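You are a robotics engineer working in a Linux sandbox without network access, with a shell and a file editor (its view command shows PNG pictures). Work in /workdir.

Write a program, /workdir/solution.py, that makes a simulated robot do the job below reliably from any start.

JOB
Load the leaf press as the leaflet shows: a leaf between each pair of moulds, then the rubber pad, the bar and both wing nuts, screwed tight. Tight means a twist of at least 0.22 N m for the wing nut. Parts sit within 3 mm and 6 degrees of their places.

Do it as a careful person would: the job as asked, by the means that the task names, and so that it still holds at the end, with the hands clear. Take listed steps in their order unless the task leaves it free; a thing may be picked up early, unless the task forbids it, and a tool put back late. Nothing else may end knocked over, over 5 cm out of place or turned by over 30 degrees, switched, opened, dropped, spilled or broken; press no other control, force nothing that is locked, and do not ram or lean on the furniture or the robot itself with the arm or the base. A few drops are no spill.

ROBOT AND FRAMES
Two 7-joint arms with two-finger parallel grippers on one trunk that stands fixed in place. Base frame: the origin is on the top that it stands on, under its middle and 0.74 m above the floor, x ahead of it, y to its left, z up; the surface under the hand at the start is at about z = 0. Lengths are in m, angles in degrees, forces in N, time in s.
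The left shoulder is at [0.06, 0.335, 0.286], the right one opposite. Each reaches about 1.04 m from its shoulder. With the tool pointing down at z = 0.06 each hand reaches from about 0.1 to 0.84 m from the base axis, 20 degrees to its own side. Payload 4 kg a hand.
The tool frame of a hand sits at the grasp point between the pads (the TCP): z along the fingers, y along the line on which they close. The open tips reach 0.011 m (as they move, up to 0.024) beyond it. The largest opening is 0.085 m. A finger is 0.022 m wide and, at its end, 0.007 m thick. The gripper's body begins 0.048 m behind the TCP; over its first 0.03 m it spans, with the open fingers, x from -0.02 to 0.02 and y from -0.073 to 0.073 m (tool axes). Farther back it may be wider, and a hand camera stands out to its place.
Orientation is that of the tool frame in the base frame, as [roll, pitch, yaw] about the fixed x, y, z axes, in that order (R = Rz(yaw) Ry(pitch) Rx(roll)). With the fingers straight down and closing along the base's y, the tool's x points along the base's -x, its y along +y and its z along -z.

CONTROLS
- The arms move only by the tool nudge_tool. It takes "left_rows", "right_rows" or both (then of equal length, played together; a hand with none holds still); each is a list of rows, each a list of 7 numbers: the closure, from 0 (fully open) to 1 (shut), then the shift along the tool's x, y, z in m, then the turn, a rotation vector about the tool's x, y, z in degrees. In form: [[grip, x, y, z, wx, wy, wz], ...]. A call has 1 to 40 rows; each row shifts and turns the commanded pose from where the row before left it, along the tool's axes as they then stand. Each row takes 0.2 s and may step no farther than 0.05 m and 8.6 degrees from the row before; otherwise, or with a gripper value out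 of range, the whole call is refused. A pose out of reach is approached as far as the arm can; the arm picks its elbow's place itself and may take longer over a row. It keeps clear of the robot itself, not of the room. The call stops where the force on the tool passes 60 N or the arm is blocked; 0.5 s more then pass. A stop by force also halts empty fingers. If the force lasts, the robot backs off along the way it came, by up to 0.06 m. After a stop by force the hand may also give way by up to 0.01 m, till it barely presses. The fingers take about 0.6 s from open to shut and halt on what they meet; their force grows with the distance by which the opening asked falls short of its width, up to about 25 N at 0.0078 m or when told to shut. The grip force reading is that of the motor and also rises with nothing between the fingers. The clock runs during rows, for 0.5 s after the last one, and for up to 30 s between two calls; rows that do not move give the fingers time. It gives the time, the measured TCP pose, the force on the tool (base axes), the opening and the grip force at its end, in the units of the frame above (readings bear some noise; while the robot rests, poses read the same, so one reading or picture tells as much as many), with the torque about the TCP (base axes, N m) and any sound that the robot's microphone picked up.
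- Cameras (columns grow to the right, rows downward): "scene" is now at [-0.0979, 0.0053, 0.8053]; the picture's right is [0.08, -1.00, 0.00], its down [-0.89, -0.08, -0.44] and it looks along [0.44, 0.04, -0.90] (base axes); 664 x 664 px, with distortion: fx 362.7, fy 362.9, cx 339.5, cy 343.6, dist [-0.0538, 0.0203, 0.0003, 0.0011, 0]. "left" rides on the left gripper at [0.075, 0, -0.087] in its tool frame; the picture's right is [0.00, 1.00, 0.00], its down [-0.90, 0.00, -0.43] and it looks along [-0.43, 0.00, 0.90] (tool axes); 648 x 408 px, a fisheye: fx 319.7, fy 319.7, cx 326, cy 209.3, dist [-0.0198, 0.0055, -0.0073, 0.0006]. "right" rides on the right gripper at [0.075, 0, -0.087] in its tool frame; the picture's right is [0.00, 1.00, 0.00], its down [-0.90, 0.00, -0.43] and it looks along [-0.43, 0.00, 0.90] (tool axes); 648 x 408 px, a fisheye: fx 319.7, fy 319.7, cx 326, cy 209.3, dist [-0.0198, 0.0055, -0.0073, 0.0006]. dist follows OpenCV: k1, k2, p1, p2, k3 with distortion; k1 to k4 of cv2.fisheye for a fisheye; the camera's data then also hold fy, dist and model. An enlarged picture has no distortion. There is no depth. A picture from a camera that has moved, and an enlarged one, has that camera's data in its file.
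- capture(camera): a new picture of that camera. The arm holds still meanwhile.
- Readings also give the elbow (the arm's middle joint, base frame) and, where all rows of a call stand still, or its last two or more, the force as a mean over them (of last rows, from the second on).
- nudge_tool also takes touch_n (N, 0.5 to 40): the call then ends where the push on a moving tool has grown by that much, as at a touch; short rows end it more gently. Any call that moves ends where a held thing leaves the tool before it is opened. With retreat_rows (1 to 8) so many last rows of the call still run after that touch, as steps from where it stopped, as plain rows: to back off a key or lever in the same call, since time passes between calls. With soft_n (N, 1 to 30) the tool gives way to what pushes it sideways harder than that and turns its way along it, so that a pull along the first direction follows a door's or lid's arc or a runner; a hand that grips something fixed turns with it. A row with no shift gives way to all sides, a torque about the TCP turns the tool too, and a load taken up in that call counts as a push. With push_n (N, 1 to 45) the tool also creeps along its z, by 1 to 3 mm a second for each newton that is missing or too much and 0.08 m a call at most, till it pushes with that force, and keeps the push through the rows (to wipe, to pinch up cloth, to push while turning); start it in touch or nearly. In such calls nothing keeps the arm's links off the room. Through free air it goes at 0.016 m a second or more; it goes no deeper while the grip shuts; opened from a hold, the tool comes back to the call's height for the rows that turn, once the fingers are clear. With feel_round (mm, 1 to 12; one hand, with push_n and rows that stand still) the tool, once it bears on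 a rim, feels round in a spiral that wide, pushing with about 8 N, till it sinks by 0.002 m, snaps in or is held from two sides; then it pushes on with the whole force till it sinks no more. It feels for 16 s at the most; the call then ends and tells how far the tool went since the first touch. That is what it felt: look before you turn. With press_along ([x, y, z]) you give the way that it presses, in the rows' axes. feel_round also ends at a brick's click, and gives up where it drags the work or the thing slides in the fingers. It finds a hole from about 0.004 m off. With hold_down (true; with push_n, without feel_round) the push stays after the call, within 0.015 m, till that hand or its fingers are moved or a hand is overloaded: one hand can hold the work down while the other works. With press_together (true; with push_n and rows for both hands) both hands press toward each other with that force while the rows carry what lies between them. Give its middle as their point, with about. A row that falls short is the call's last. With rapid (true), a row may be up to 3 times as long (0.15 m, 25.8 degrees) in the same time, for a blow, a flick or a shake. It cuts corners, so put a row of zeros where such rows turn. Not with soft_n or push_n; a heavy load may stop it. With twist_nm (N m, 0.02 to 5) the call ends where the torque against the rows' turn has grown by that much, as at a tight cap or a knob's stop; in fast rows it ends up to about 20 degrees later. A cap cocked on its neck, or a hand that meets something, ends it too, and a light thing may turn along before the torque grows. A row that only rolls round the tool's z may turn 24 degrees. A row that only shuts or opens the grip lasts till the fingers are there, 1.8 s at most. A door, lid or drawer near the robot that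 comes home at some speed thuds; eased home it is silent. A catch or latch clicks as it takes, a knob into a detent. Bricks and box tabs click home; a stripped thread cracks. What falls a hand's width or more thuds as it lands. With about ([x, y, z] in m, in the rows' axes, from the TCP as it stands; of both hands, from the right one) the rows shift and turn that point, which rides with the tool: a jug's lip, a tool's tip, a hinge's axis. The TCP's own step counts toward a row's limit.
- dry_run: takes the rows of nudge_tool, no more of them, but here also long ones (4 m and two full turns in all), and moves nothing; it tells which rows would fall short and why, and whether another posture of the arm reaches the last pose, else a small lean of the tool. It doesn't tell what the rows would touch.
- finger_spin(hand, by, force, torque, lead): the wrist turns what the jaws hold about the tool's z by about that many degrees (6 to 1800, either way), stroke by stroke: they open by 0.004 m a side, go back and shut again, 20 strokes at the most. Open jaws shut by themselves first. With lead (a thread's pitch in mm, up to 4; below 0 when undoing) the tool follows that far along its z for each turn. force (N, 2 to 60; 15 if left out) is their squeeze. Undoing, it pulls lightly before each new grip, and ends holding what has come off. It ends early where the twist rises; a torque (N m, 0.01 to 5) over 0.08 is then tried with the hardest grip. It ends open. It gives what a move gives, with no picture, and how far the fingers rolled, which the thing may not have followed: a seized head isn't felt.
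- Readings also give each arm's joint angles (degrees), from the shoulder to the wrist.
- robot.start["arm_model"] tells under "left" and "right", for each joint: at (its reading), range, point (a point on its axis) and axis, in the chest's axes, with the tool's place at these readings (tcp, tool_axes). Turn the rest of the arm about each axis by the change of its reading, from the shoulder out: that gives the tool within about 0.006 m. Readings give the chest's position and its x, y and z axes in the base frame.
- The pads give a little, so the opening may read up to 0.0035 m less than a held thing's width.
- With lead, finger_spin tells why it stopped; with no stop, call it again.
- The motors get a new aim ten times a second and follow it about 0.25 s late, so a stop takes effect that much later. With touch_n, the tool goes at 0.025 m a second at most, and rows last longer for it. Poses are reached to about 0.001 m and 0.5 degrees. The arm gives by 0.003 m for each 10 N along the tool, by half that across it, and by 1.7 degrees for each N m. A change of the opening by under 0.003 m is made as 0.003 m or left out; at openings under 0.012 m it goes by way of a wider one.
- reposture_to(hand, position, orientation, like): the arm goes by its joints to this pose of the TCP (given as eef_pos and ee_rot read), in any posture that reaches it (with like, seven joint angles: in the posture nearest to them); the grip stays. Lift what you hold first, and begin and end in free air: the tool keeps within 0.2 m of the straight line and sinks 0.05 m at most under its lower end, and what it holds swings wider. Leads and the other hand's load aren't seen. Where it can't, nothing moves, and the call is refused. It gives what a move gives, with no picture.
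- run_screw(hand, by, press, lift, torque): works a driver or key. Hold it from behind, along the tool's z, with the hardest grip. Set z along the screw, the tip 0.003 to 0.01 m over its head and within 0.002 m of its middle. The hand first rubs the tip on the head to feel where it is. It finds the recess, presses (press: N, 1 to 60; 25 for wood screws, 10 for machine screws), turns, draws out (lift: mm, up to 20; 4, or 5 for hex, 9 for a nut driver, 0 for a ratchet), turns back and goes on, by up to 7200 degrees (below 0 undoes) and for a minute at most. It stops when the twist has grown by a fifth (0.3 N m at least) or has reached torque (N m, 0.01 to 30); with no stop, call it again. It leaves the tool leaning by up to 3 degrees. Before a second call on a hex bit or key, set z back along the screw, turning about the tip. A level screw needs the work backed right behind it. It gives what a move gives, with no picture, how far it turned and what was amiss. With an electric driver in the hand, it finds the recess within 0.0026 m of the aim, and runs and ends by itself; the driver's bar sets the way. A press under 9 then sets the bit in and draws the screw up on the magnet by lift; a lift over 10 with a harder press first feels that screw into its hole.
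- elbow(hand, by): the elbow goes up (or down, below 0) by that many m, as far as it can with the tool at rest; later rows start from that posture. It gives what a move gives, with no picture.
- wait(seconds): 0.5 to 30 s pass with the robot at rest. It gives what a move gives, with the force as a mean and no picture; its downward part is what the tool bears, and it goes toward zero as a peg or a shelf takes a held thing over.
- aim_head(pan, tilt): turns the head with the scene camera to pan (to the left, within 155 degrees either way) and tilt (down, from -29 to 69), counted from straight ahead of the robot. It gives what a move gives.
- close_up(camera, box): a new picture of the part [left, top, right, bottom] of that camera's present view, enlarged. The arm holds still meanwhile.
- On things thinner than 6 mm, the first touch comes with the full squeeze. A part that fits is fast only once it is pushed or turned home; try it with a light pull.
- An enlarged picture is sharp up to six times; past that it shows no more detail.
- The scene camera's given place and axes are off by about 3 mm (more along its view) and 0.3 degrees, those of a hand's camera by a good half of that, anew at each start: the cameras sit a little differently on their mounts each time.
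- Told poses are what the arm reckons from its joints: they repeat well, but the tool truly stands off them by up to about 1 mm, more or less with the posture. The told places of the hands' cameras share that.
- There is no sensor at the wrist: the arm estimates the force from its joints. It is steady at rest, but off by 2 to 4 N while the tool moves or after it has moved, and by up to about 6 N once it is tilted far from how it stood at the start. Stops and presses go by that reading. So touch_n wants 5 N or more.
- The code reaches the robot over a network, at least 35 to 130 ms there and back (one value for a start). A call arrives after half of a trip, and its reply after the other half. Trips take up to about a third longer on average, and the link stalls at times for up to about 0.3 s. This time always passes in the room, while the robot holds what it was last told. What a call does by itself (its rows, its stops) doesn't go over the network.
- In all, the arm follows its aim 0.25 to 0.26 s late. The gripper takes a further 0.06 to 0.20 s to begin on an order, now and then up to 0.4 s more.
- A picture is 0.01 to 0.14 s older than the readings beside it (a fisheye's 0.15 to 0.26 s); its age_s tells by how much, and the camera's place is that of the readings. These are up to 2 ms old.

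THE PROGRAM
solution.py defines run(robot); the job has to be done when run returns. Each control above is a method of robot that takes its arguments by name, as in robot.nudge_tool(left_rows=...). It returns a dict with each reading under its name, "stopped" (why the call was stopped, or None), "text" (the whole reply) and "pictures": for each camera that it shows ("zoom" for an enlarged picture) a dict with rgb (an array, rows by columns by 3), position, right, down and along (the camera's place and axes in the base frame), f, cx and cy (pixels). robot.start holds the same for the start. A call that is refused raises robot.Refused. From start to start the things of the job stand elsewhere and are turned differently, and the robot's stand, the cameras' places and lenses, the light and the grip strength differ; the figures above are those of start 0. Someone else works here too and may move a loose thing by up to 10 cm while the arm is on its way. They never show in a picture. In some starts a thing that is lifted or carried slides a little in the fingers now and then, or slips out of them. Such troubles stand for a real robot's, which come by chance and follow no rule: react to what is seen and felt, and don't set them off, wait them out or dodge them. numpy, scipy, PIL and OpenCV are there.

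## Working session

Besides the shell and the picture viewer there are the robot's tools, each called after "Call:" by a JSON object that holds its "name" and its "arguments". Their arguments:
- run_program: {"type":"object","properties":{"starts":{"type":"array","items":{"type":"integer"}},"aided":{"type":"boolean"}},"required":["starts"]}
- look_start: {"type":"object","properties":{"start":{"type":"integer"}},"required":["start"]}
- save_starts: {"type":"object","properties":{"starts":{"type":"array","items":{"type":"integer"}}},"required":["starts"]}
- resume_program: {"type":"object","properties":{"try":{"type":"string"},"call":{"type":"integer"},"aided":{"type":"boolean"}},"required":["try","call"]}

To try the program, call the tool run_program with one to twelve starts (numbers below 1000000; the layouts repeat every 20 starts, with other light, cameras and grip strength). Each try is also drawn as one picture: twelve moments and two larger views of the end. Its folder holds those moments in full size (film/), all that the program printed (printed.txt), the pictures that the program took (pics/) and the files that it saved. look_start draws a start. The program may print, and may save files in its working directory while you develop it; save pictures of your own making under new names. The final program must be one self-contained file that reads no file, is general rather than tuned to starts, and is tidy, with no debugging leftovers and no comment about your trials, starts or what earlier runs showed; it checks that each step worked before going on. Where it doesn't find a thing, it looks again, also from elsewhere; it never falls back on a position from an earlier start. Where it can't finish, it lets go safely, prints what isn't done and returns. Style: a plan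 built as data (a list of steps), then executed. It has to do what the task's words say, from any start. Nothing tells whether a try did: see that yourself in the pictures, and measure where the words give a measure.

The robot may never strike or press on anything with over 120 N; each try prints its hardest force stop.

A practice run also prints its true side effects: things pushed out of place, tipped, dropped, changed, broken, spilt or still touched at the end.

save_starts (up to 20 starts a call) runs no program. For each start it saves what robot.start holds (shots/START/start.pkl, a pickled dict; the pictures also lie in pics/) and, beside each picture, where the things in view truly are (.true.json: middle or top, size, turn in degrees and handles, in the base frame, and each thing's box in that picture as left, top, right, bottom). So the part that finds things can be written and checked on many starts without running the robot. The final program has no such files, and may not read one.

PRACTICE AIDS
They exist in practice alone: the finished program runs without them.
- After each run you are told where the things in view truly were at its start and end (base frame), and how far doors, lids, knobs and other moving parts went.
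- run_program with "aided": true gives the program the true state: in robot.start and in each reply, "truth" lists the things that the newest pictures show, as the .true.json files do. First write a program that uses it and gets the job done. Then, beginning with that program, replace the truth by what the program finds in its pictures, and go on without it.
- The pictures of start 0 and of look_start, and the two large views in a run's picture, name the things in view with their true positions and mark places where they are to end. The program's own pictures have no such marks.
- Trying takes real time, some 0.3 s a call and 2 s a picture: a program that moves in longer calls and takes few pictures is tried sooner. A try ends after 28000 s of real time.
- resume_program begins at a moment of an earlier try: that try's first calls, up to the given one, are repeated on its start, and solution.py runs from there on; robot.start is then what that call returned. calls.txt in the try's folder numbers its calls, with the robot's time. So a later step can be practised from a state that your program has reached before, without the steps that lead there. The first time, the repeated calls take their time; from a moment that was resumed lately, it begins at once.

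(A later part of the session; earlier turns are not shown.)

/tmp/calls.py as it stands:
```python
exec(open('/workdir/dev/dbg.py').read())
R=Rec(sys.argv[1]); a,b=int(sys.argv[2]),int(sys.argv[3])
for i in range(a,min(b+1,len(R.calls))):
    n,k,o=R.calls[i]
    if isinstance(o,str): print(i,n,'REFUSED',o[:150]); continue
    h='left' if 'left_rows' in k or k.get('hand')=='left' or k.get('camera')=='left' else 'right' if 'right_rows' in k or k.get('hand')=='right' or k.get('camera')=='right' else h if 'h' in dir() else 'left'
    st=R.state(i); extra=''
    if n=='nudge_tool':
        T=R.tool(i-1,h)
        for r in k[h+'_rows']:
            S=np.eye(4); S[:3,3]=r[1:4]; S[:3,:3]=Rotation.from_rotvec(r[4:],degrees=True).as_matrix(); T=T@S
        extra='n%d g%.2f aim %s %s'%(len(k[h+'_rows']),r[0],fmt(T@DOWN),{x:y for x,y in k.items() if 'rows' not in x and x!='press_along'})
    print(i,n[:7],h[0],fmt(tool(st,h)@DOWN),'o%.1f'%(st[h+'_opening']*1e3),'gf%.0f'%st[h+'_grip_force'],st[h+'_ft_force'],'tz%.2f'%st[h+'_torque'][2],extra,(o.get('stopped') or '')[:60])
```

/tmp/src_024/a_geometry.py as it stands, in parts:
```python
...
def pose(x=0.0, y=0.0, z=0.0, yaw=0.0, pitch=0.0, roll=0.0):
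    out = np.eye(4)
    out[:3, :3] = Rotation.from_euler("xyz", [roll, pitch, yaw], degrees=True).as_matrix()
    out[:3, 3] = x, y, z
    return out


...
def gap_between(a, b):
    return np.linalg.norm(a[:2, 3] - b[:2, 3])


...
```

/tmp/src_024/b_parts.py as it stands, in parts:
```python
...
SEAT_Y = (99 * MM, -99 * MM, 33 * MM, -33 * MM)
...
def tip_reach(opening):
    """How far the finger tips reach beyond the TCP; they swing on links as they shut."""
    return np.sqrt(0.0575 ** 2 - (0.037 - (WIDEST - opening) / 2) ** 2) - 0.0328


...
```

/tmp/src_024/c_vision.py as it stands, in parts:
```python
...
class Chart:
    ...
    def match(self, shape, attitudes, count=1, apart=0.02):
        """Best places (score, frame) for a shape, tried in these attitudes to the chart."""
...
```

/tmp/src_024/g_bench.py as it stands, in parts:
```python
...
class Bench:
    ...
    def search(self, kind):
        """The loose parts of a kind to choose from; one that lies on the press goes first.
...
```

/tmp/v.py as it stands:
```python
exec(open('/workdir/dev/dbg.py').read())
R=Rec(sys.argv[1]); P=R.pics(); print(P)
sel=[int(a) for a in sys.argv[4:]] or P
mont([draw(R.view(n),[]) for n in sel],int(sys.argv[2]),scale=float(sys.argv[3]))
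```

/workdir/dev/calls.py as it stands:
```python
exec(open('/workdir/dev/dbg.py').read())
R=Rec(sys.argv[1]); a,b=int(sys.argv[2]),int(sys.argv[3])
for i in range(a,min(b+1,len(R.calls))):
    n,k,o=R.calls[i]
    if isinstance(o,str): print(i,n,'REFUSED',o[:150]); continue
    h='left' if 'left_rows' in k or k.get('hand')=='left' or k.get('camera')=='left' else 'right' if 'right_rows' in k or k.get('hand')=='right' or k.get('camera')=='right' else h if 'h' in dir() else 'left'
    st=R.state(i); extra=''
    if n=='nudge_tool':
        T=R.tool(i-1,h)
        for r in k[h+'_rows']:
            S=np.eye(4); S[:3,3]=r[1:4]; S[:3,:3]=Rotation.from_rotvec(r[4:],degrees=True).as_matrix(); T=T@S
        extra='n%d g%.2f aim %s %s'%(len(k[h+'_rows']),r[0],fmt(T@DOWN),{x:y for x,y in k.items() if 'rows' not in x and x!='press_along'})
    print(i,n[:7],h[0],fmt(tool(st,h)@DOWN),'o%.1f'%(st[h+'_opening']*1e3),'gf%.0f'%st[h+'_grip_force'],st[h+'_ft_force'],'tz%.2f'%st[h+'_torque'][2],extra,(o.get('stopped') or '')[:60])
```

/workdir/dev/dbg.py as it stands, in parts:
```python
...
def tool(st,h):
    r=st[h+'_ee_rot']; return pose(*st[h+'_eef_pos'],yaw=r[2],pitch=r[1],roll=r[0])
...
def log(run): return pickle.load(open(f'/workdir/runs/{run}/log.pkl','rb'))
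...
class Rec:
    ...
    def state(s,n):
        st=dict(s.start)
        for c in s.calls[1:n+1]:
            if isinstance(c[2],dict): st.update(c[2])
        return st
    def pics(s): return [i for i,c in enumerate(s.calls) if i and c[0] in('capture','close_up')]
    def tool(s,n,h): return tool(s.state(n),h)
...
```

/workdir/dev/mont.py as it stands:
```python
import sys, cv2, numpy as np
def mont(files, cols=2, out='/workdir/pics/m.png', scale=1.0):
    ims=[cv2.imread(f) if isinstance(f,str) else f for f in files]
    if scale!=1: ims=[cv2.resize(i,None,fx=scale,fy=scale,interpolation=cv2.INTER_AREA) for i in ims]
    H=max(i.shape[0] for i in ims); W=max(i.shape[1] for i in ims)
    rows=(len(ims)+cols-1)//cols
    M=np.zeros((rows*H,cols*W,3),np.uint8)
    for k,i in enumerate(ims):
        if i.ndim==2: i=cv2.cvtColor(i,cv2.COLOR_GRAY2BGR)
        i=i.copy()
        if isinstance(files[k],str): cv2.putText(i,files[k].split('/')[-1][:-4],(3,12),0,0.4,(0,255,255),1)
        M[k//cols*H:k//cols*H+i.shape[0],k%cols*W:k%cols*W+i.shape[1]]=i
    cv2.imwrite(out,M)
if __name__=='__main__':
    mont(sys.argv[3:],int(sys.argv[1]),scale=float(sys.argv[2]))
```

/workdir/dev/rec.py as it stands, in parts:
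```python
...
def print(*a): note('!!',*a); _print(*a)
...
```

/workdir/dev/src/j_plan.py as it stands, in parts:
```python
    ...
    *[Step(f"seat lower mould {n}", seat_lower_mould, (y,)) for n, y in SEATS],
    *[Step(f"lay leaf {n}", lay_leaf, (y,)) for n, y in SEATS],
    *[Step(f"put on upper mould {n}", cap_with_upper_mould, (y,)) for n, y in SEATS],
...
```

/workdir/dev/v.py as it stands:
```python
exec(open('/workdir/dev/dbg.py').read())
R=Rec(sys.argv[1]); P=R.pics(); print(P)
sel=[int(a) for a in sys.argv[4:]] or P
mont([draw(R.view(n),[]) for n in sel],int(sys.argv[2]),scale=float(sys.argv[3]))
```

```bash
cd /workdir && python3 dev/calls.py 024_start46 136 165 | cut -c1-220; grep -n "def drag" -A22 /tmp/src_021/h_handling.py
```

```text
136 nudge_t l [338.1 20.2 63.2 | 179.6 t7.3] o26.9 gf20 [-1.5, -0.3, 2.4] tz0.14 n3 g0.82 aim [338.4 19.9 63.5 | 179.8 t7.2] {} 
137 nudge_t l [339.3 18.7 57.0 | -179.9 t7.3] o26.9 gf19 [-2.3, 0.2, 1.7] tz-0.13 n4 g0.82 aim [338.4 19.9 57.5 | 179.8 t7.2] {'touch_n': 6} 
138 nudge_t l [338.0 19.9 58.1 | 179.7 t6.9] o26.9 gf20 [-1.4, 0.0, 0.9] tz-0.10 n1 g0.82 aim [338.4 19.9 57.5 | 179.8 t7.2] {} 
139 nudge_t l [338.0 19.9 57.8 | 179.7 t7.0] o26.9 gf20 [-1.5, 0.2, 0.7] tz-0.10 n1 g0.82 aim [338.3 19.9 57.7 | 179.8 t7.1] {} 
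140 nudge_t l [338.8 19.9 57.7 | 179.7 t7.0] o28.8 gf0 [-1.7, -0.4, 0.5] tz-0.10 n2 g0.67 aim [338.0 19.9 57.8 | 179.7 t7.0] {} 
141 nudge_t l [338.5 20.0 117.4 | 179.7 t6.9] o28.8 gf0 [-2.1, 0.1, 0.5] tz-0.22 n5 g0.67 aim [338.8 19.9 117.7 | 179.7 t7.0] {} 
142 wait l [338.6 20.0 117.3 | 179.7 t7.0] o28.8 gf0 [-2.0, 0.0, 0.7] tz-0.23  
143 close_u l [338.6 20.0 117.3 | 179.7 t7.0] o28.8 gf0 [-2.0, 0.0, 0.7] tz-0.23  
144 nudge_t l [337.8 19.8 93.6 | -0.1 t0.1] o0.0 gf16 [-1.8, -0.3, 1.4] tz-0.07 n30 g1.00 aim [338.9 20.6 93.9 | 0.0 t0.0] {} 
145 wait l [337.9 19.8 94.1 | -0.1 t0.0] o0.0 gf16 [-1.8, -0.4, 1.5] tz-0.05  
146 nudge_t l [339.0 20.7 60.5 | -0.1 t0.1] o0.0 gf16 [-1.1, 1.1, 1.2] tz-0.01 n3 g1.00 aim [338.9 20.6 60.9 | 0.0 t0.0] {} 
147 nudge_t l [339.5 20.8 54.2 | 0.4 t0.1] o0.0 gf16 [-0.7, 0.0, 1.9] tz0.05 n11 g1.00 aim [338.9 20.6 49.9 | 0.0 t0.0] {'touch_n': 6} stopped in row 11 (left hand): the force on the tool changed
148 nudge_t l [339.0 21.3 54.0 | 0.4 t0.2] o0.0 gf16 [-0.5, -1.1, 4.8] tz0.11 n5 g1.00 aim [339.0 22.9 54.2 | 0.2 t0.1] {'push_n': 6} 
149 nudge_t l [338.7 22.9 111.8 | 0.0 t0.3] o0.0 gf17 [-1.1, 0.4, 1.5] tz-0.04 n5 g1.00 aim [339.0 21.3 114.0 | 0.4 t0.2] {} 
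150 wait l [339.1 23.0 112.1 | -0.1 t0.3] o0.0 gf16 [-1.1, 0.8, 1.7] tz-0.19  
151 nudge_t l [339.1 23.1 112.1 | -0.1 t0.3] o40.1 gf0 [-1.2, 0.8, 1.6] tz-0.19 n2 g0.53 aim [339.1 23.0 112.1 | -0.1 t0.3] {} 
152 wait l [339.1 23.1 112.1 | -0.1 t0.3] o40.1 gf0 [-1.2, 0.8, 1.7] tz-0.20  
153 close_u l [339.1 23.1 112.1 | -0.1 t0.3] o40.1 gf0 [-1.2, 0.8, 1.7] tz-0.20  
154 nudge_t l [339.6 19.9 93.4 | -1.0 t0.4] o0.0 gf16 [-3.1, 1.0, 1.9] tz0.17 n6 g1.00 aim [340.4 20.3 93.9 | -1.2 t0.0] {} 
155 wait l [339.8 20.1 93.9 | -1.0 t0.4] o0.0 gf16 [-3.1, 0.8, 2.0] tz0.19  
156 nudge_t l [340.7 20.3 59.9 | -1.0 t0.3] o0.0 gf16 [-2.8, 0.2, 1.0] tz-0.03 n3 g1.00 aim [340.4 20.3 60.9 | -1.2 t0.0] {} 
157 nudge_t l [340.2 20.4 61.4 | -1.1 t0.3] o0.0 gf16 [-2.9, 0.4, 1.3] tz-0.01 n1 g1.00 aim [340.5 20.3 60.6 | -1.1 t0.1] {} 
158 nudge_t l [340.8 20.3 54.2 | -1.6 t0.4] o0.0 gf16 [-0.9, 0.2, 2.5] tz0.13 n12 g1.00 aim [340.4 20.3 49.9 | -1.2 t0.0] {'touch_n': 6} stopped in row 11 (left hand): the force on the tool changed
159 nudge_t l [339.9 21.4 53.9 | -0.6 t0.4] o0.0 gf16 [-0.8, -0.5, 4.4] tz0.15 n5 g1.00 aim [339.7 22.5 54.2 | -0.7 t0.4] {'push_n': 6} 
160 nudge_t l [339.8 22.9 112.4 | -0.6 t0.4] o0.0 gf16 [-2.3, 0.2, 0.6] tz-0.03 n5 g1.00 aim [339.9 21.4 113.9 | -0.6 t0.4] {} 
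161 wait l [339.5 22.4 112.2 | -0.6 t0.4] o0.0 gf17 [-2.4, 0.6, 0.8] tz0.00  
162 nudge_t l [339.5 22.4 112.2 | -0.6 t0.4] o40.1 gf0 [-2.4, 0.6, 0.8] tz0.00 n2 g0.53 aim [339.5 22.4 112.2 | -0.6 t0.4] {} 
163 wait l [339.5 22.4 112.2 | -0.6 t0.4] o40.1 gf0 [-2.4, 0.7, 0.9] tz0.00  
164 close_u l [339.5 22.4 112.2 | -0.6 t0.4] o40.1 gf0 [-2.4, 0.7, 0.9] tz0.00  
165 nudge_t l [339.6 20.0 94.4 | -0.6 t0.1] o0.0 gf16 [-1.7, 0.6, 1.5] tz-0.08 n6 g1.00 aim [339.8 20.3 93.9 | -0.4 t0.0] {} 
126:def drag(bench, leaf, goal):
127-    """Slide a leaf along under the shut finger tips."""
128-    obstacles = bench.obstacles(but=leaf)
129-    touches = [pose(z=LEAF.height, yaw=yaw) @ DOWN @ pose(z=-tip_reach(0)) for yaw in range(0, 360, 90)]
130-    arm, touch, cost = min(
131-        ((arm, touch, crossing(arm, leaf.middle)
132-          + sum(strain(arm, raised(end @ touch, 4 * MM), obstacles, 0.0) for end in (leaf.frame, goal)))
133-         for arm in bench.arms for touch in touches), key=lambda option: option[2])
134-    if cost == np.inf:
135-        raise Trouble("no finger can get at the leaf")
136-    arm.closure = 1.0
137-    bench.travel(arm, raised(leaf.frame @ touch, 0.04))
138-    arm.steer(raised(leaf.frame @ touch, 7 * MM))
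139-    arm.move(raised(leaf.frame @ touch, -3 * MM), pace=MM, touch_n=6)
140-    arm.press_down(6, arm.still(3) + arm.rows_through([goal @ inverse(leaf.frame) @ arm.tool], 1.5 * MM))
141-    arm.rise(0.06)
142-    arm.set_opening(0.04)
143-    arm.settle()
144-    leaf.frame = goal
145-    return arm
146-
147-
148-def turned_every_way(spots, attitude):
```

```bash
cd /workdir && for s in 41 43 45 46 48; do echo == $s; grep -E " leaf \[|lay leaf" runs/024_start$s/log.txt | grep -v "\] \[" | awk '{printf "%s; ", $0} END {print ""}' | sed 's/ t0.0//g; s/ 0.0 |/|/g; s/   leaf//g' | cut -c1-900; done; echo; for d in runs/021* runs/018*; do echo == $d;  grep -E " leaf \[|lay leaf" $d/log.txt | grep -v "\] \[" | awk '{printf "%s; ", $0} END {print ""}' | sed 's/ t0.0//g; s/ 0.0 |/|/g; s/   leaf//g; s/lay leaf/L/g' | cut -c1-420; done
```

```text
== 41
125 lay leaf 1; 152 [-0.3 -0.1| 0.7] 0.97; 152 lay leaf 2; 180 [0.5 2.9| 0.2] 0.98; 194 [1.1 3.3| 0.5] 0.78; 205 [1.1 2.7| 0.6] 0.76; 215 [1.1 2.6| 0.6] 0.78; 227 !! lay leaf 2: the leaf does not stay in its pocket; 244 lay leaf 2; 247 [1.0 1.7| 0.6] 0.98; 247 [1.0 1.7| 0.6] 0.98; 258 [0.9 0.9| 0.4] 0.96; 258 lay leaf 3; 261 [-2.0 2.3| -0.7] 0.09; 287 [-0.1 -1.3| -0.2] 0.96; 287 lay leaf 4; 309 [-0.6 -0.3| 0.9] 0.92; 
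== 43
179 lay leaf 1; 198 [0.3 3.1| 0.1] 0.97; 212 [0.7 3.3| 0.8] 0.82; 223 [0.5 3.1| 1.0] 0.83; 238 [0.5 2.9| 1.0] 0.84; 248 !! lay leaf 1: the leaf does not stay in its pocket; 265 lay leaf 1; 268 [0.2 1.7| 0.7] 0.94; 268 [0.2 1.7| 0.7] 0.94; 281 [-0.3 0.3| -0.2] 0.95; 281 lay leaf 2; 288 [2.0 2.8| -1.0] 0.06; 311 [-0.1 0.6| 0.1] 0.96; 311 lay leaf 3; 331 [-0.5 -0.1| 0.6] 0.96; 331 lay leaf 4; 352 [0.0 -0.1| -0.3] 0.97; 
== 45
115 lay leaf 1; 140 [0.3 -2.9| 0.6] 0.97; 150 [1.0 -2.1| -0.1] 0.83; 161 [1.0 -1.7| -0.3] 0.83; 175 [0.9 -1.6| -0.3] 0.83; 186 !! lay leaf 1: the leaf does not stay in its pocket; 203 lay leaf 1; 206 [1.0 -1.7| -0.3] 0.98; 206 [1.0 -1.7| -0.3] 0.98; 216 [0.8 -1.6| -0.3] 0.83; 226 [0.8 -1.5| -0.2] 0.83; 241 [0.9 -1.5| -0.2] 0.84; 256 !! lay leaf 1: the leaf does not stay in its pocket; 273 lay leaf 1; 276 [1.1 -1.5| -0.3] 0.96; 276 [1.1 -1.5| -0.3] 0.96; 286 [0.9 -1.4| -0.3] 0.84; 286 lay leaf 2; 295 [2.0 2.1| 1.2] 0.16; 319 [-0.2 0.3| 0.3] 0.98; 319 lay leaf 3; 339 [-0.1 -0.0| -0.1] 0.97; 339 lay leaf 4; 364 [-0.1 -0.2| 1.2] 0.96; 
== 46
119 lay leaf 1; 143 [0.5 -2.1| 0.2] 0.96; 153 [1.1 -2.2| -0.9] 0.97; 164 [0.7 -2.3| -0.1] 0.97; 175 [0.4 -2.1| -0.2] 0.97; 186 !! lay leaf 1: the leaf does not stay in its pocket; 203 lay leaf 1; 206 [0.3 -1.9| 0.3] 0.87; 206 [0.3 -1.9| 0.3] 0.87; 218 [0.3 -2.2| 0.3] 0.79; 230 [0.4 -2.5| -0.1] 0.79; 241 [0.6 -2.6| -0.3] 0.78; 251 !! lay leaf 1: the leaf does not stay in its pocket; 268 lay leaf 1; 271 [1.1 -3.1| -0.3] 0.82; 271 [1.1 -3.1| -0.3] 0.82; 283 [0.7 -3.0| -0.4] 0.78; 293 [0.7 -3.1| -0.3] 0.79; 303 [0.8 -3.3| -0.2] 0.79; 314 !! lay leaf 1: the leaf does not stay in its pocket; 333 lay leaf 1; 336 [0.9 -3.5| -0.3] 0.83; 336 [0.9 -3.5| -0.3] 0.83; 348 [0.7 -3.6| -0.3] 0.79; 359 [0.9 -4.1| -0.2] 0.80; 372 [0.9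 -4.2| -0.2] 0.77; 383 !! lay leaf 1: the leaf does not stay in its pocket; 400 lay leaf 1; 403 [0.9 -4.2| -0.4] 0.81; 403 [0.9 -4.2| -0.4] 0.81; 413 [0.8 -4.3| -0.6] 0.77; 42
== 48
120 lay leaf 1; 141 [0.0 0.8| 0.9] 0.95; 141 lay leaf 2; 163 [0.3 2.0| -0.1] 0.97; 179 [0.5 2.0| 0.0] 0.92; 190 [0.4 3.5| -0.9] 0.64; 201 [0.0 3.7| 0.6] 0.83; 212 !! lay leaf 2: the leaf does not stay in its pocket; 229 lay leaf 2; 232 [0.2 4.9| 0.9] 0.99; 232 [0.2 4.9| 0.9] 0.99; 242 [0.6 3.8| 1.1] 0.89; 257 [0.6 4.2| 1.3] 0.80; 267 [0.6 4.5| 1.4] 0.92; 282 !! lay leaf 2: the leaf does not stay in its pocket; 301 lay leaf 2; 304 [0.4 5.1| 1.6] 0.97; 304 [0.4 5.1| 1.6] 0.97; 314 [0.5 3.5| 0.3] 0.85; 325 [0.6 3.8| 0.5] 0.83; 340 [0.7 3.9| 0.7] 0.90; 355 !! lay leaf 2: the leaf does not stay in its pocket; 374 lay leaf 2; 377 [0.6 5.3| 0.7] 0.98; 377 [0.6 5.3| 0.7] 0.98; 392 [1.1 4.4| -0.0] 0.83; 405 [1.0 4.6| 0.3] 0.85; 415 [0.9 4.8| 0.3] 0.85; 425 !! lay leaf 2: the leaf does not stay in its pocket; 444 lay leaf 2; 447 [0.8 5.5| 0.5] 0.92; 447 [0.8 5.5| 0.5] 0.92; 457 [1.2 3.6| 0.6] 0.89

== runs/021_start20
142 L 1; 163 [0.2 -0.3| -1.4] 0.97; 163 L 2; 183 [0.1 1.6| 0.6] 0.95; 183 L 3; 210 [-1.2 0.3| 0.6] 0.97; 210 L 4; 234 [-1.4 -0.4| 0.3] 0.97; 
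== runs/021_start30
182 !! Not done: seat lower mould 4; L 1; L 2; L 3; L 4; put on upper mould 1; put on upper mould 2; put on upper mould 3; put on upper mould 4; put on the rubber pad; put on the bar; put on the left wing nut; run down the left wing nut; put on the right wing nut; run down the right wing nut; tighten the left wing nut; tighten the right wing nut; make sure that the left wing nut is still tight; 
== runs/021_start32
123 L 1; 145 [-0.9 -0.1| 1.0] 0.98; 145 L 2; 176 [0.3 0.0| 0.8] 0.98; 176 L 3; 202 [-0.4 -1.7| 0.9] 0.98; 212 [-0.1 -1.6| 0.0] 0.98; 212 L 4; 236 [-0.3 0.2| 0.1] 0.99; 
== runs/021_start33
155 L 1; 179 [-0.1 0.1| 0.6] 0.98; 179 L 2; 200 [-0.2 0.2| 0.6] 0.98; 200 L 3; 221 [-1.1 0.7| -0.2] 0.98; 221 L 4; 246 [-0.5 0.2| 0.4] 0.98; 
== runs/021_start34
137 L 1; 163 [-0.2 1.1| 0.5] 0.98; 163 L 2; 193 [0.2 -0.7| -0.2] 0.99; 193 L 3; 214 [-0.5 -0.3| -0.2] 0.99; 214 L 4; 239 [-0.2 1.5| -0.4] 0.98; 
== runs/021_start35
119 L 1; 141 [-0.4 -3.0| 0.9] 0.97; 154 [0.2 -1.7| 0.2] 0.92; 164 [0.3 -1.7| -0.1] 0.97; 164 L 2; 185 [-0.5 0.1| 0.5] 0.98; 185 L 3; 210 [-0.0 1.0| -0.6] 0.97; 210 L 4; 235 [0.4 1.3| -0.1] 0.97; 
== runs/021_start36
106 L 1; 130 [-0.9 -1.7| 0.4] 0.98; 140 [-0.8 -1.6| 0.3] 0.96; 152 [-0.5 -1.2| 0.2] 0.96; 152 L 2; 175 [-0.1 0.2| 0.7] 0.97; 175 L 3; 205 [0.9 -0.7| 0.4] 0.98; 205 L 4; 225 [0.2 -0.1| -0.1] 0.97; 
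== runs/021_start38
116 L 1; 143 [-0.2 -0.7| 0.5] 0.96; 143 L 2; 166 [-0.1 0.3| -0.1] 0.94; 166 L 3; 188 [0.2 -1.3| 0.1] 0.95; 188 L 4; 208 [-0.2 -0.1| 0.0] 0.96; 
== runs/021_start39
114 L 1; 133 [0.1 -0.8| 1.0] 0.98; 133 L 2; 153 [-0.2 2.5| -0.4] 0.99; 167 [0.8 1.5| 0.1] 0.96; 177 [0.7 0.9| 0.2] 0.96; 177 L 3; 203 [0.2 0.2| -0.1] 0.98; 203 L 4; 224 [0.5 -0.0| -0.1] 0.99; 
== runs/021_start57
112 L 1; 142 [0.6 -1.1| -0.0] 0.96; 142 L 2; 163 [-0.2 -0.9| -0.3] 0.96; 163 L 3; 184 [-0.6 0.3| -0.4] 0.98; 184 L 4; 204 [0.1 0.0| 0.5] 0.98; 
== runs/018_start22
115 L 1; 140 !! L 1: the leaf does not sit in its place; 158 L 1; 177 L 2; 196 L 3; 223 L 4; 223 !! L 4: no leaf lies where it can be gripped; 241 L 4; 290 !! L 4: no leaf is to be found; 303 L 4; 352 !! L 4: no leaf is to be found; 367 L 4; 416 !! L 4: no leaf is to be found; 422 !! Not done: L 4; put on upper mould 1; put on upper mould 2; put on upper mould 3; put on upper mould 4; put on the rubber pad; put on th
== runs/018_start23
154 L 1; 175 L 2; 195 L 3; 217 L 4; 
== runs/018_start24
110 L 1; 133 L 2; 153 !! L 2: the leaf does not sit in its place; 171 L 2; 190 !! L 2: the leaf does not sit in its place; 206 L 2; 231 !! L 2: the leaf does not sit in its place; 247 [342.9 -172.1 18.0 | -171.9]; 247 L 2; 247 !! L 2: no leaf lies where it can be gripped; 251 !! Not done: L 2; L 3; L 4; put on upper mould 1; put on upper mould 2; put on upper mould 3; put on upper mould 4; put on the rubber pad; put 
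== runs/018_start26
121 L 1; 148 L 2; 178 L 3; 198 L 4; 
== runs/018_start27
113 L 1; 136 L 2; 162 L 3; 187 L 4; 
== runs/018_start28
114 L 1; 137 L 2; 163 L 3; 192 L 4; 
== runs/018_start29
131 L 1; 154 L 2; 173 L 3; 197 L 4; 
== runs/018_start31
116 L 1; 140 L 2; 169 L 3; 188 L 4; 
```

```bash
cd /workdir && cat > /tmp/leafs.py <<'P'
exec(open('/workdir/dev/dbg.py').read())
import re,os
rows=[]
for d in sorted(sum([glob.glob(f'/workdir/runs/{r}_start*') for r in sys.argv[1:]],[])):
    if not os.path.exists(d+'/states.pkl'): continue
    S=pickle.load(open(d+'/states.pkl','rb')); L=open(d+'/log.txt').read().split('\n')
    if not any('lay leaf' in l and '!!' not in l for l in L): continue
    R=Rec(d.split('/')[-1]); last=S[max(S)]; press=last[1]; moulds=[f for n,f in last[4] if n=='lower mould']
    k=None
    for i,l in enumerate(L):
        m=re.match(r'\s*(\d+) lay leaf (\d)',l)
        if m: k=int(m[2])
        if re.match(r'\s*\d+ put on',l): k=None
        if k and 'lowered' in l:
            n=int(l[:3]); ll=[x for x in L[i:i+4] if ' leaf [' in x]
            if not ll: continue
            x,y=map(float,re.search(r'\[(\S+) (\S+)',ll[0]).groups())
            h='left' if 'left_rows' in R.calls[n][1] else 'right'
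            T=R.tool(n,h); T2=R.tool(n+1,h); M=min(moulds,key=lambda f:gap_between(f,press@pose(y=SEAT_Y[k-1])))
            off=M[:3,:3]@[x,y,0]
            yax=T[:3,1]*np.sign(T[1,1]); roll=np.degrees(np.arcsin(yax[2]))
            xax=T[:3,0]*np.sign(T[0,0]); pit=np.degrees(np.arcsin(xax[2]))
            rows.append((roll,pit,off[0],off[1],(T[2,3]-tip_reach(0.027)*np.cos(np.radians(roll)))*1e3,(R.state(n+1)[h+'_opening']-R.state(n)[h+'_opening'])*1e3,(T2-T)[1,3]*1e3,np.sign(T[1,1]),k,int(d[-2:])))
rows=np.array(sorted(rows)); np.set_printoptions(precision=1)
print('roll pitch dx dy tipz dopen dtooly flip seat start')
print(rows[np.abs(rows[:,0])>2])
z=rows[np.abs(rows[:,0])<=2]; print(len(z),z[:,2:5].mean(0),z[:,2:5].std(0),np.abs(z[:,2:4]).max(0))
P
python3 /tmp/leafs.py 021 024
```

```text
roll pitch dx dy tipz dopen dtooly flip seat start
[[-7.4  0.1 -0.5  0.1 32.2  1.7  0.1 -1.   2.  35. ]
 [-7.3 -0.1  0.3  2.  33.2  1.8  0.2 -1.   2.  48. ]
 [-7.2  0.1 -0.1  0.2 32.2  1.4 -0.1  1.   2.  36. ]
 [-7.2 -0.3  0.6  0.1 33.1  1.9  0.2 -1.   2.  42. ]
 [-7.2  0.4  0.3  1.  33.9  1.4  0.  -1.   2.  44. ]
 [-7.2 -0.5 -0.1  0.3 32.4  1.7  0.1  1.   2.  38. ]
 [-7.1 -0.   0.3  0.  31.5  1.6  0.2  1.   2.  32. ]
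 [-7.1  0.3 -0.2  0.2 32.3  1.5  0.  -1.   2.  33. ]
 [-7.   0.2 -0.2  2.5 32.4  1.8  0.1 -1.   2.  39. ]
 [-7.  -0.3  0.1  1.6 33.3  2.1  0.1  1.   2.  20. ]
 [-7.  -0.3 -0.2  0.7 32.1  1.5 -0.2  1.   2.  34. ]
 [-6.9  0.1 -0.2  0.3 33.1  1.9  0.1 -1.   2.  45. ]
 [-6.9  0.4 -0.1  0.6 33.   1.8 -0.4 -1.   2.  43. ]
 [-6.8  0.   0.5  2.9 32.6  1.6 -0.1 -1.   2.  41. ]
 [-6.8 -0.3 -0.2  1.1 32.9  1.5  0.  -1.   2.  49. ]
 [-6.6 -0.   0.2  0.9 33.1  1.5  0.1  1.   2.  57. ]
 [-6.5 -0.  -0.4  1.2 33.7  1.9  0.4  1.   2.  47. ]
 [ 6.7 -0.4 -0.9 -1.7 32.8  1.4  0.2  1.   1.  36. ]
 [ 6.7 -0.2 -0.2 -0.7 32.9  1.7 -0.6  1.   1.  38. ]
 [ 6.7  0.   0.3  0.3 32.3  1.4  0.4 -1.   1.  44. ]
 [ 6.8 -0.1 -0.4 -3.  33.3  1.7 -0.1 -1.   1.  35. ]
 [ 6.9 -0.6 -0.1  0.1 32.3  1.5  0.  -1.   1.  33. ]
 [ 6.9 -0.3 -0.9 -0.1 31.9  1.6 -0.1 -1.   1.  32. ]
 [ 6.9 -0.1 -0.2  0.1 32.7  1.9  0.   1.   1.  47. ]
 [ 7.  -0.1  0.5 -2.1 33.8  1.9  0.  -1.   1.  46. ]
 [ 7.1 -0.1  0.1 -0.8 32.1  1.8  0.1 -1.   1.  39. ]
 [ 7.1 -0.1  0.6 -1.1 32.2  1.5 -0.1 -1.   1.  57. ]
 [ 7.1  0.   0.1 -0.2 32.8  1.9 -0.1 -1.   1.  42. ]
 [ 7.1  0.  -0.2  1.1 31.8  1.5 -0.7 -1.   1.  34. ]
 [ 7.1  0.   0.2 -0.3 34.2  0.9  0.  -1.   1.  20. ]
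 [ 7.1 -0.   0.4 -0.6 33.8  1.5  0.  -1.   1.  49. ]
 [ 7.2 -0.1  0.3 -2.9 33.6  1.9  0.  -1.   1.  45. ]
 [ 7.3 -0.1 -0.3 -0.1 34.3  1.6  0.  -1.   1.  41. ]
 [ 7.5  0.3  0.3  3.1 34.   1.8  0.  -1.   1.  43. ]
 [ 7.7 -0.1  0.  -0.8 32.8  1.8  0.   1.   1.  48. ]]
32 [ 0.1 -0.3 31.1] [0.5 0.6 0.6] [1.4 1.7]
```

```bash
cd /workdir && sed -n 28,62p runs/024_start40/log.txt | cut -c1-200; python3 dev/v.py 024_start40 2 1.0 $(python3 - <<'P'
exec(open('/workdir/dev/dbg.py').read())
R=Rec('024_start40'); p=[i for i in R.pics() if 100<i<135 and R.calls[i][1]['camera']!='scene' and R.calls[i][0]=='close_up']; print(*p[:4])
P
) | cut -c1-300
```

```text
 76 seat lower mould 3
 76   left grip 80 lean 24 cost 3.3 [223.8 271.7 0.0 | 38.2 t0.0]
 79   sighted [0.1 0.4 0.0 | 0.3 t0.0] 0.96
 87   sighted [-0.6 0.5 0.0 | 0.1 t0.0] 0.97
 91   SOUND heard: thud
 91   stopped: stopped in row 17 (left hand): the held thing left the tool; the commanded pose is now the measured one
 91 !! seat lower mould 3: the left hand was stopped on its way
107   speck [ 435.78 -353.37   10.  ] [432.3 -353.2 9.6 | 60.2 t90.0] 0.84
108   speck [ 510.92 -221.45   10.  ] [519.4 -229.7 0.0 | 142.3 t0.0] 0.83
108   lower mould [214.6 388.0 0.0 | 6.1 t0.0] [346.5 162.5 0.0 | 0.6 t0.0]
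108   upper mould [208.1 -333.5 0.0 | 152.7 t0.0] [357.8 -297.5 0.0 | 173.5 t0.0] [413.4 -196.1 0.0 | 87.8 t0.0] [231.0 -200.1 0.0 | 152.4 t0.0]
108   leaf [491.5 330.9 18.0 | -1.0 t0.0] [492.3 274.3 18.0 | 1.1 t0.0] [491.9 218.3 18.0 | -1.5 t0.0] [491.2 386.9 18.0 | 0.9 t0.0]
108   rack [489.5 300.8 0.0 | 90.0 t0.0]
108   rubber pad [186.7 31.1 0.0 | 76.5 t0.0]
108   bar [498.0 -9.1 0.0 | 91.2 t0.0]
108   wing nut [432.3 -353.2 9.6 | 60.2 t90.0] [519.4 -229.7 0.0 | 142.3 t0.0]
108 seat lower mould 3
111   comb [337.6 122.2 16.8 | 1.1 t0.8] 0.84
116   comb [338.3 -76.0 17.0 | -0.4 t0.7] 0.97
116   left grip 44 lean 24 cost 3.7 [214.6 388.0 0.0 | 6.1 t0.0]
121   sighted [-0.6 -1.2 0.0 | 0.2 t0.0] 0.89
125   sighted [0.2 -0.1 0.0 | -0.0 t0.0] 0.85
131   in hand [-0.3 0.3 -0.1 | -0.0 t0.1] [-0.    0.11 -0.02] 0.92 [-0.0 0.3 0.0 | -0.1 t0.0] 0.92
134 !! seat lower mould 3: the left hand was stopped
145   put down [0.33 0.05 7.24]
158   speck [ 435.78 -353.37   10.  ] [432.3 -353.2 9.6 | 60.2 t90.0] 0.84
159   speck [ 510.92 -224.45   10.  ] [519.4 -229.7 0.0 | 142.3 t0.0] 0.83
159   lower mould [215.0 387.0 0.0 | 6.2 t0.0] [346.4 162.4 0.0 | -0.4 t0.0]
159   upper mould [208.1 -333.5 0.0 | 152.7 t0.0] [357.8 -297.5 0.0 | 173.5 t0.0] [413.4 -196.1 0.0 | 87.8 t0.0] [231.0 -200.1 0.0 | 152.4 t0.0]
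159   leaf [492.4 274.2 18.0 | 1.2 t0.0] [491.2 330.7 18.0 | -0.1 t0.0] [491.9 218.3 18.0 | -1.4 t0.0] [491.2 387.1 18.0 | 0.0 t0.0]
159   rack [488.8 300.5 0.0 | 90.8 t0.0]
159   rubber pad [186.7 31.1 0.0 | 76.5 t0.0]
159   bar [498.1 -9.1 0.0 | 91.3 t0.0]
159   wing nut [432.3 -353.2 9.6 | 60.2 t90.0] [519.4 -229.7 0.0 | 142.3 t0.0]
159 seat lower mould 3
[3, 6, 8, 11, 14, 19, 20, 21, 22, 23, 24, 25, 28, 37, 43, 52, 55, 59, 65, 76, 79, 87, 102, 103, 104, 105, 106, 107, 108, 111, 116, 121, 125, 131, 153, 154, 155, 156, 157, 158, 159, 162, 167, 172, 178, 184, 204, 205, 206, 207, 208, 209, 210, 213, 218, 223, 228, 234, 259, 260, 261, 262, 263, 264, 265,
```

View /workdir/pics/m.png

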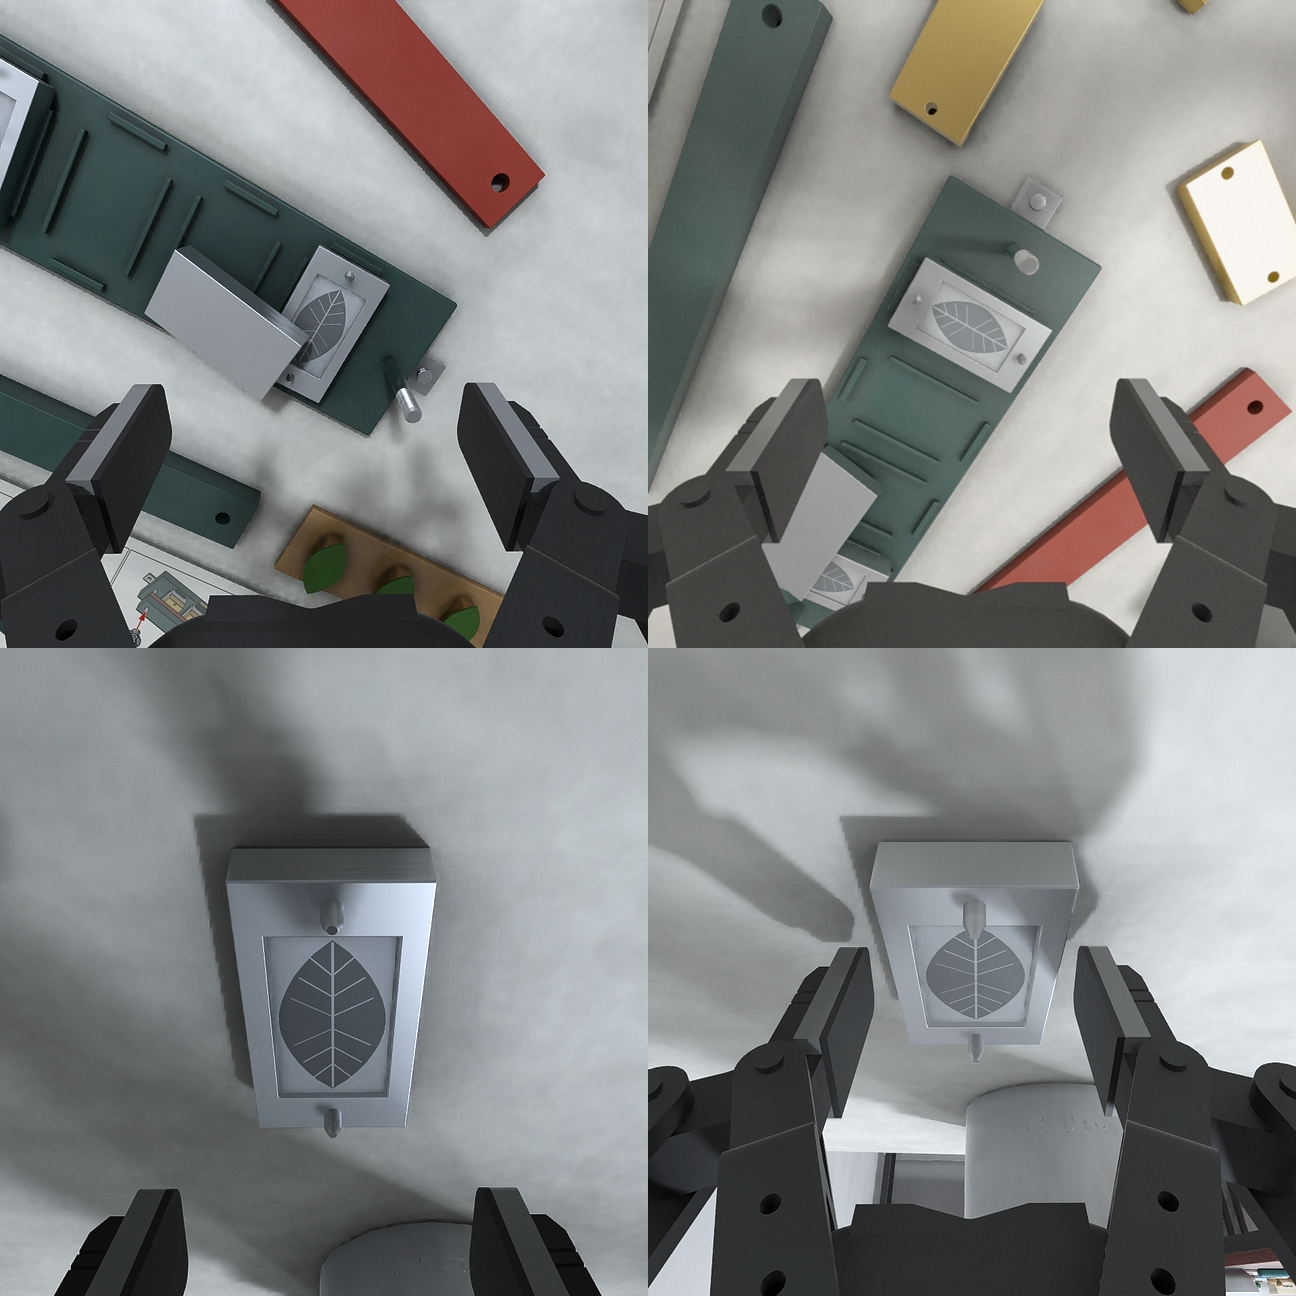

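```bash
cd /workdir && sed -n 114,150p runs/024_start44/log.txt | cut -c1-200 | grep -v -E "speck|rack|rubber|bar \[|wing nut"; sed -n 194,225p runs/024_start45/log.txt | cut -c1-200;  grep -A70 "put on upper mould 4" runs/024_start43/log.txt | cut -c1-170 | grep -v -E "speck|rack|rubber|bar \[|wing nut" | head -70
```

```text
282 put on upper mould 1
282   right grip 80 lean 0 cost 0.9 [381.3 -417.1 0.0 | 12.7 t0.0]
289   sighted [-0.3 0.2 0.0 | 0.0 t0.0] 0.99
298   sighted [0.3 0.2 0.0 | 0.2 t0.0] 0.94
302   stopped: stopped in row 7 (right hand): the held thing left the tool; the commanded pose is now the measured one
302 !! put on upper mould 1: the right hand was stopped on its way
319   upper mould [163.1 -280.8 0.0 | 165.6 t0.0] [269.1 -428.2 0.0 | 25.2 t0.0] [344.7 -322.8 0.0 | 2.3 t0.0] [402.7 -386.5 0.0 | 37.9 t0.0]
319 put on upper mould 1
322   comb [339.0 21.6 23.3 | -0.2 t3.4] 0.80
322   comb [339.0 -42.4 20.0 | 0.1 t1.1] 0.77
322   comb [339.4 -106.1 24.3 | 1.0 t2.7] 0.72
327   comb [334.9 -182.6 36.3 | 0.6 t10.6] 0.73
327   comb [335.0 -120.9 35.6 | -0.3 t5.8] 0.71
327   comb [336.8 -80.6 29.8 | -3.5 t32.9] 0.61
327   left grip 80 lean 3 cost 1.7 [339.0 21.6 23.3 | -0.2 t3.4]
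332   sighted [1.8 -1.2 -0.1 | -0.6 t0.0] 0.71
336   sighted [-0.5 -1.2 -0.0 | -0.3 t0.0] 0.59
336 !! put on upper mould 1: the upper mould is no longer where it was
351   upper mould [163.1 -280.8 0.0 | 165.5 t0.0] [269.1 -428.1 0.0 | 25.2 t0.0] [402.5 -387.0 0.0 | 38.0 t0.0] [344.4 -323.6 0.0 | 2.4 t0.0]
351 put on upper mould 1
354   comb [338.3 22.4 20.4 | 0.3 t1.7] 0.82
354   comb [339.0 -42.6 19.6 | 0.1 t1.0] 0.77
354   comb [339.3 -106.4 23.8 | 1.0 t2.5] 0.77
359   comb [337.9 -175.7 19.2 | -0.0 t1.0] 0.77
359   comb [335.1 -121.3 36.2 | 0.0 t5.9] 0.74
654   right grip 40 lean 12 cost 4.7 [520.4 -363.6 9.6 | 104.0 t90.0]
657   sighted [-1.1 0.0 -1.1 | -0.0 t0.6] 0.91
663   sighted [0.3 0.0 -0.6 | -0.0 t0.1] 0.92
667   stopped: stopped in row 20 (right hand): the held thing left the tool; the commanded pose is now the measured one
667 !! put on the right wing nut: the right hand was stopped on its way
683   speck [ 388.57 -404.66   10.  ] [392.0 -401.9 9.6 | -39.7 t90.0] 0.85
683   rack [456.7 324.9 0.0 | 92.4 t0.0]
683   wing nut [392.0 -401.9 9.6 | -39.7 t90.0]
683 put on the right wing nut
686   comb [338.9 173.6 66.2 | 83.7 t1.3] 0.81
691   comb [387.5 -22.9 89.0 | -88.2 t92.3] 0.64
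691   comb [386.5 -42.9 119.8 | -87.7 t92.4] 0.64
694   sighted [0.1 0.0 -0.0 | -0.0 t0.5] 0.59
694 !! put on the right wing nut: the wing nut is no longer where it was
708   speck [ 388.57 -404.66   10.  ] [392.0 -401.9 9.6 | -39.9 t90.0] 0.85
708   rack [456.4 325.2 0.0 | 92.5 t0.0]
708   wing nut [392.0 -401.9 9.6 | -39.9 t90.0]
708 put on the right wing nut
711   comb [339.1 173.9 65.9 | 83.7 t1.5] 0.82
716   comb [386.5 -45.0 123.9 | -89.0 t92.2] 0.63
716   comb [386.9 -86.5 116.2 | -86.0 t92.5] 0.61
719   sighted [0.1 0.0 -0.1 | -0.0 t0.1] 0.60
719 !! put on the right wing nut: the wing nut is no longer where it was
733   speck [ 388.57 -404.66   10.  ] [392.0 -401.9 9.6 | -39.8 t90.0] 0.86
733   rack [456.5 325.0 0.0 | 92.5 t0.0]
733   wing nut [392.0 -401.9 9.6 | -39.8 t90.0]
733 put on the right wing nut
736   comb [338.8 173.5 66.5 | 83.6 t0.9] 0.81
741   comb [386.4 -43.6 121.1 | -88.1 t92.6] 0.66
741   comb [389.2 -76.4 50.7 | -88.0 t92.3] 0.61
744   sighted [0.2 0.1 0.1 | -0.0 t0.1] 0.52
744 !! put on the right wing nut: the wing nut is no longer where it was
418 put on upper mould 4
418   right grip 44 lean 24 cost 2.8 [225.8 -312.5 0.0 | 9.4 t0.0]
421   sighted [-3.8 -7.9 0.0 | -0.7 t0.0] 0.93
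428   sighted [-0.6 0.3 0.0 | 0.1 t0.0] 0.94
431   opening 0.0315 0.2
431 !! put on upper mould 4: the upper mould is not held as it should be
450   upper mould [226.2 -310.3 0.0 | 8.8 t0.0]
450 put on upper mould 4
453   comb [338.2 -42.9 30.7 | 0.0 t0.8] 0.99
453   comb [336.6 23.4 32.7 | -0.4 t0.9] 0.89
458   comb [338.2 -88.0 39.8 | -1.1 t33.7] 0.80
458   comb [337.0 -175.3 31.2 | 0.0 t2.2] 0.76
458   right grip 80 lean 22 cost 1.1 [338.2 -88.0 39.8 | -1.1 t33.7]
461   sighted [-3.3 -4.7 -3.0 | 1.7 t1.1] 0.40
461 !! put on upper mould 4: the upper mould is no longer where it was
478   upper mould [226.2 -310.3 0.0 | 8.7 t0.0]
478 put on upper mould 4
481   comb [337.9 -43.1 30.5 | 0.1 t0.8] 0.99
481   comb [336.4 23.3 32.2 | -0.3 t1.1] 0.88
486   comb [337.2 -175.5 31.1 | -0.2 t2.4] 0.80
486   comb [334.3 -119.3 33.6 | 0.1 t5.3] 0.71
486   comb [329.9 -71.9 13.5 | 2.5 t18.9] 0.64
486   right grip 80 lean 5 cost 1.2 [334.3 -119.3 33.6 | 0.1 t5.3]
489   sighted [6.4 13.6 1.3 | -0.0 t0.0] 0.50
489 !! put on upper mould 4: the upper mould is no longer where it was
506   upper mould [226.2 -310.3 0.0 | 8.8 t0.0]
506 put on upper mould 4
509   comb [337.8 -42.9 30.7 | 0.1 t0.8] 0.96
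509   comb [336.2 23.5 32.7 | -0.4 t0.9] 0.88
514   comb [335.4 -179.1 39.5 | -0.1 t4.5] 0.76
514   comb [336.8 -110.0 19.0 | -0.2 t1.0] 0.70
514   right grip 80 lean 8 cost 2.1 [335.4 -179.1 39.5 | -0.1 t4.5]
517   sighted [-0.8 -2.2 -0.2 | -0.2 t0.0] 0.68
525   sighted [0.4 1.6 0.1 | -0.2 t0.0] 0.29
525 !! put on upper mould 4: the upper mould is no longer where it was
540   upper mould [226.2 -310.3 0.0 | 8.8 t0.0]
540 put on upper mould 4
543   comb [337.9 -43.2 30.9 | 0.0 t1.0] 0.99
543   comb [336.3 23.1 32.7 | -0.4 t0.9] 0.89
548   comb [337.1 -175.5 31.4 | -0.1 t2.3] 0.78
548   comb [336.9 -110.0 19.3 | -0.0 t0.9] 0.73
548   right grip 80 lean 1 cost 2.5 [336.9 -110.0 19.3 | -0.0 t0.9]
551   sighted [0.1 1.5 -0.0 | -0.1 t0.0] 0.68
557   sighted [-0.6 -0.2 -0.0 | -0.5 t0.0] 0.65
563   in hand [0.2 -2.3 -2.5 | 0.1 t2.5] [-2.53 -0.02  0.08] 0.64 [-0.5 -0.1 0.1 | 0.1 t0.0] 0.49
563   mould [1.2 -0.5 0.0 | 1.6 t0.0] 0.19
570   lowered False [ 0.18 -0.23 -2.68] [-0.9, -0.7, -1.5]
580   placed [2.0 -3.7 -2.2 | 2.2 t4.2] corner 0.1 0.63
580 !! put on upper mould 4: the upper mould does not sit in its place
597   upper mould [226.2 -310.3 0.0 | 8.8 t0.0]
597 put on upper mould 4
600   comb [338.0 -42.9 30.6 | 0.1 t0.8] 0.98
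600   comb [336.4 23.4 32.6 | -0.4 t0.8] 0.89
605   comb [337.0 -175.4 31.2 | 0.3 t2.2] 0.83
605   comb [337.4 -108.9 21.3 | 2.3 t6.4] 0.76
605   comb [328.9 -67.0 8.9 | 3.6 t20.1] 0.61
605   right grip 80 lean 6 cost 2.1 [337.4 -108.9 21.3 | 2.3 t6.4]
608   sighted [0.6 1.0 -0.1 | 0.1 t0.0] 0.68
613   sighted [-1.0 -0.1 0.0 | -0.2 t0.0] 0.59
613 !! put on upper mould 4: the upper mould is no longer where it was
```

```bash
cd /workdir
for d in runs/01[5-9]_* runs/02[14]_*; do [ -f $d/log.txt ] && grep -E "held thing left|not held as it|SOUND" $d/log.txt -A1 | grep '!!' | sed "s|^|${d##*/} |" | cut -c1-110; done; for d in runs/01[5-9]_* runs/02[14]_*; do [ -f $d/log.txt ] && echo -n "${d##*_start}:$(grep -c 'grip [0-9]' $d/log.txt) "; done
```

```text
017_start21 224 !! put on upper mould 1: the upper mould is not held as it should be
017_start21 325 !! put on upper mould 3: the right hand was stopped on its way
017_start21 574 !! put on the right wing nut: the right hand was stopped on its way
018_start23  72 !! seat lower mould 2: the left hand was stopped on its way
018_start28 261 !! put on upper mould 2: the upper mould is not held as it should be
018_start28 311 !! put on upper mould 3: the upper mould is not held as it should be
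018_start28 464 !! put on the left wing nut: the wing nut is not held as it should be
018_start31 248 !! put on upper mould 2: the right hand was stopped on its way
021_start20  54 !! seat lower mould 2: the lower mould is not held as it should be
021_start20 643 !! put on the right wing nut: the right hand was stopped on its way
021_start33 118 !! seat lower mould 4: the left hand was stopped on its way
021_start33 452 !! put on the left wing nut: the right hand was stopped on its way
021_start34 549 !! put on the right wing nut: the wing nut is not held as it should be
021_start35 277 !! put on upper mould 2: the upper mould is not held as it should be
021_start36 601 !! put on the right wing nut: the right hand was stopped on its way
021_start57 537 !! put on the right wing nut: the wing nut is not held as it should be
024_start40  91 !! seat lower mould 3: the left hand was stopped on its way
024_start40 349 !! clearing the hands: the left hand was stopped on its way
024_start43  82 !! seat lower mould 3: the left hand was stopped on its way
024_start43 431 !! put on upper mould 4: the upper mould is not held as it should be
024_start44  99 !! seat lower mould 4: the left hand was stopped on its way
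024_start44 302 !! put on upper mould 1: the right hand was stopped on its way
024_start45 667 !! put on the right wing nut: the right hand was stopped on its way
024_start47  67 !! seat lower mould 1: the lower mould is not held as it should be
10:2 10:4 21:20 25:19 37:13 22:8 23:18 24:8 26:17 27:17 28:19 29:17 31:18 22:4 20:20 30:5 32:16 33:19 34:19 35:18 36:19 38:12 39:19 57:19 40:8 41:16 42:17 43:19 44:16 45:16 46:5 47:19 48:6 49:16 
```

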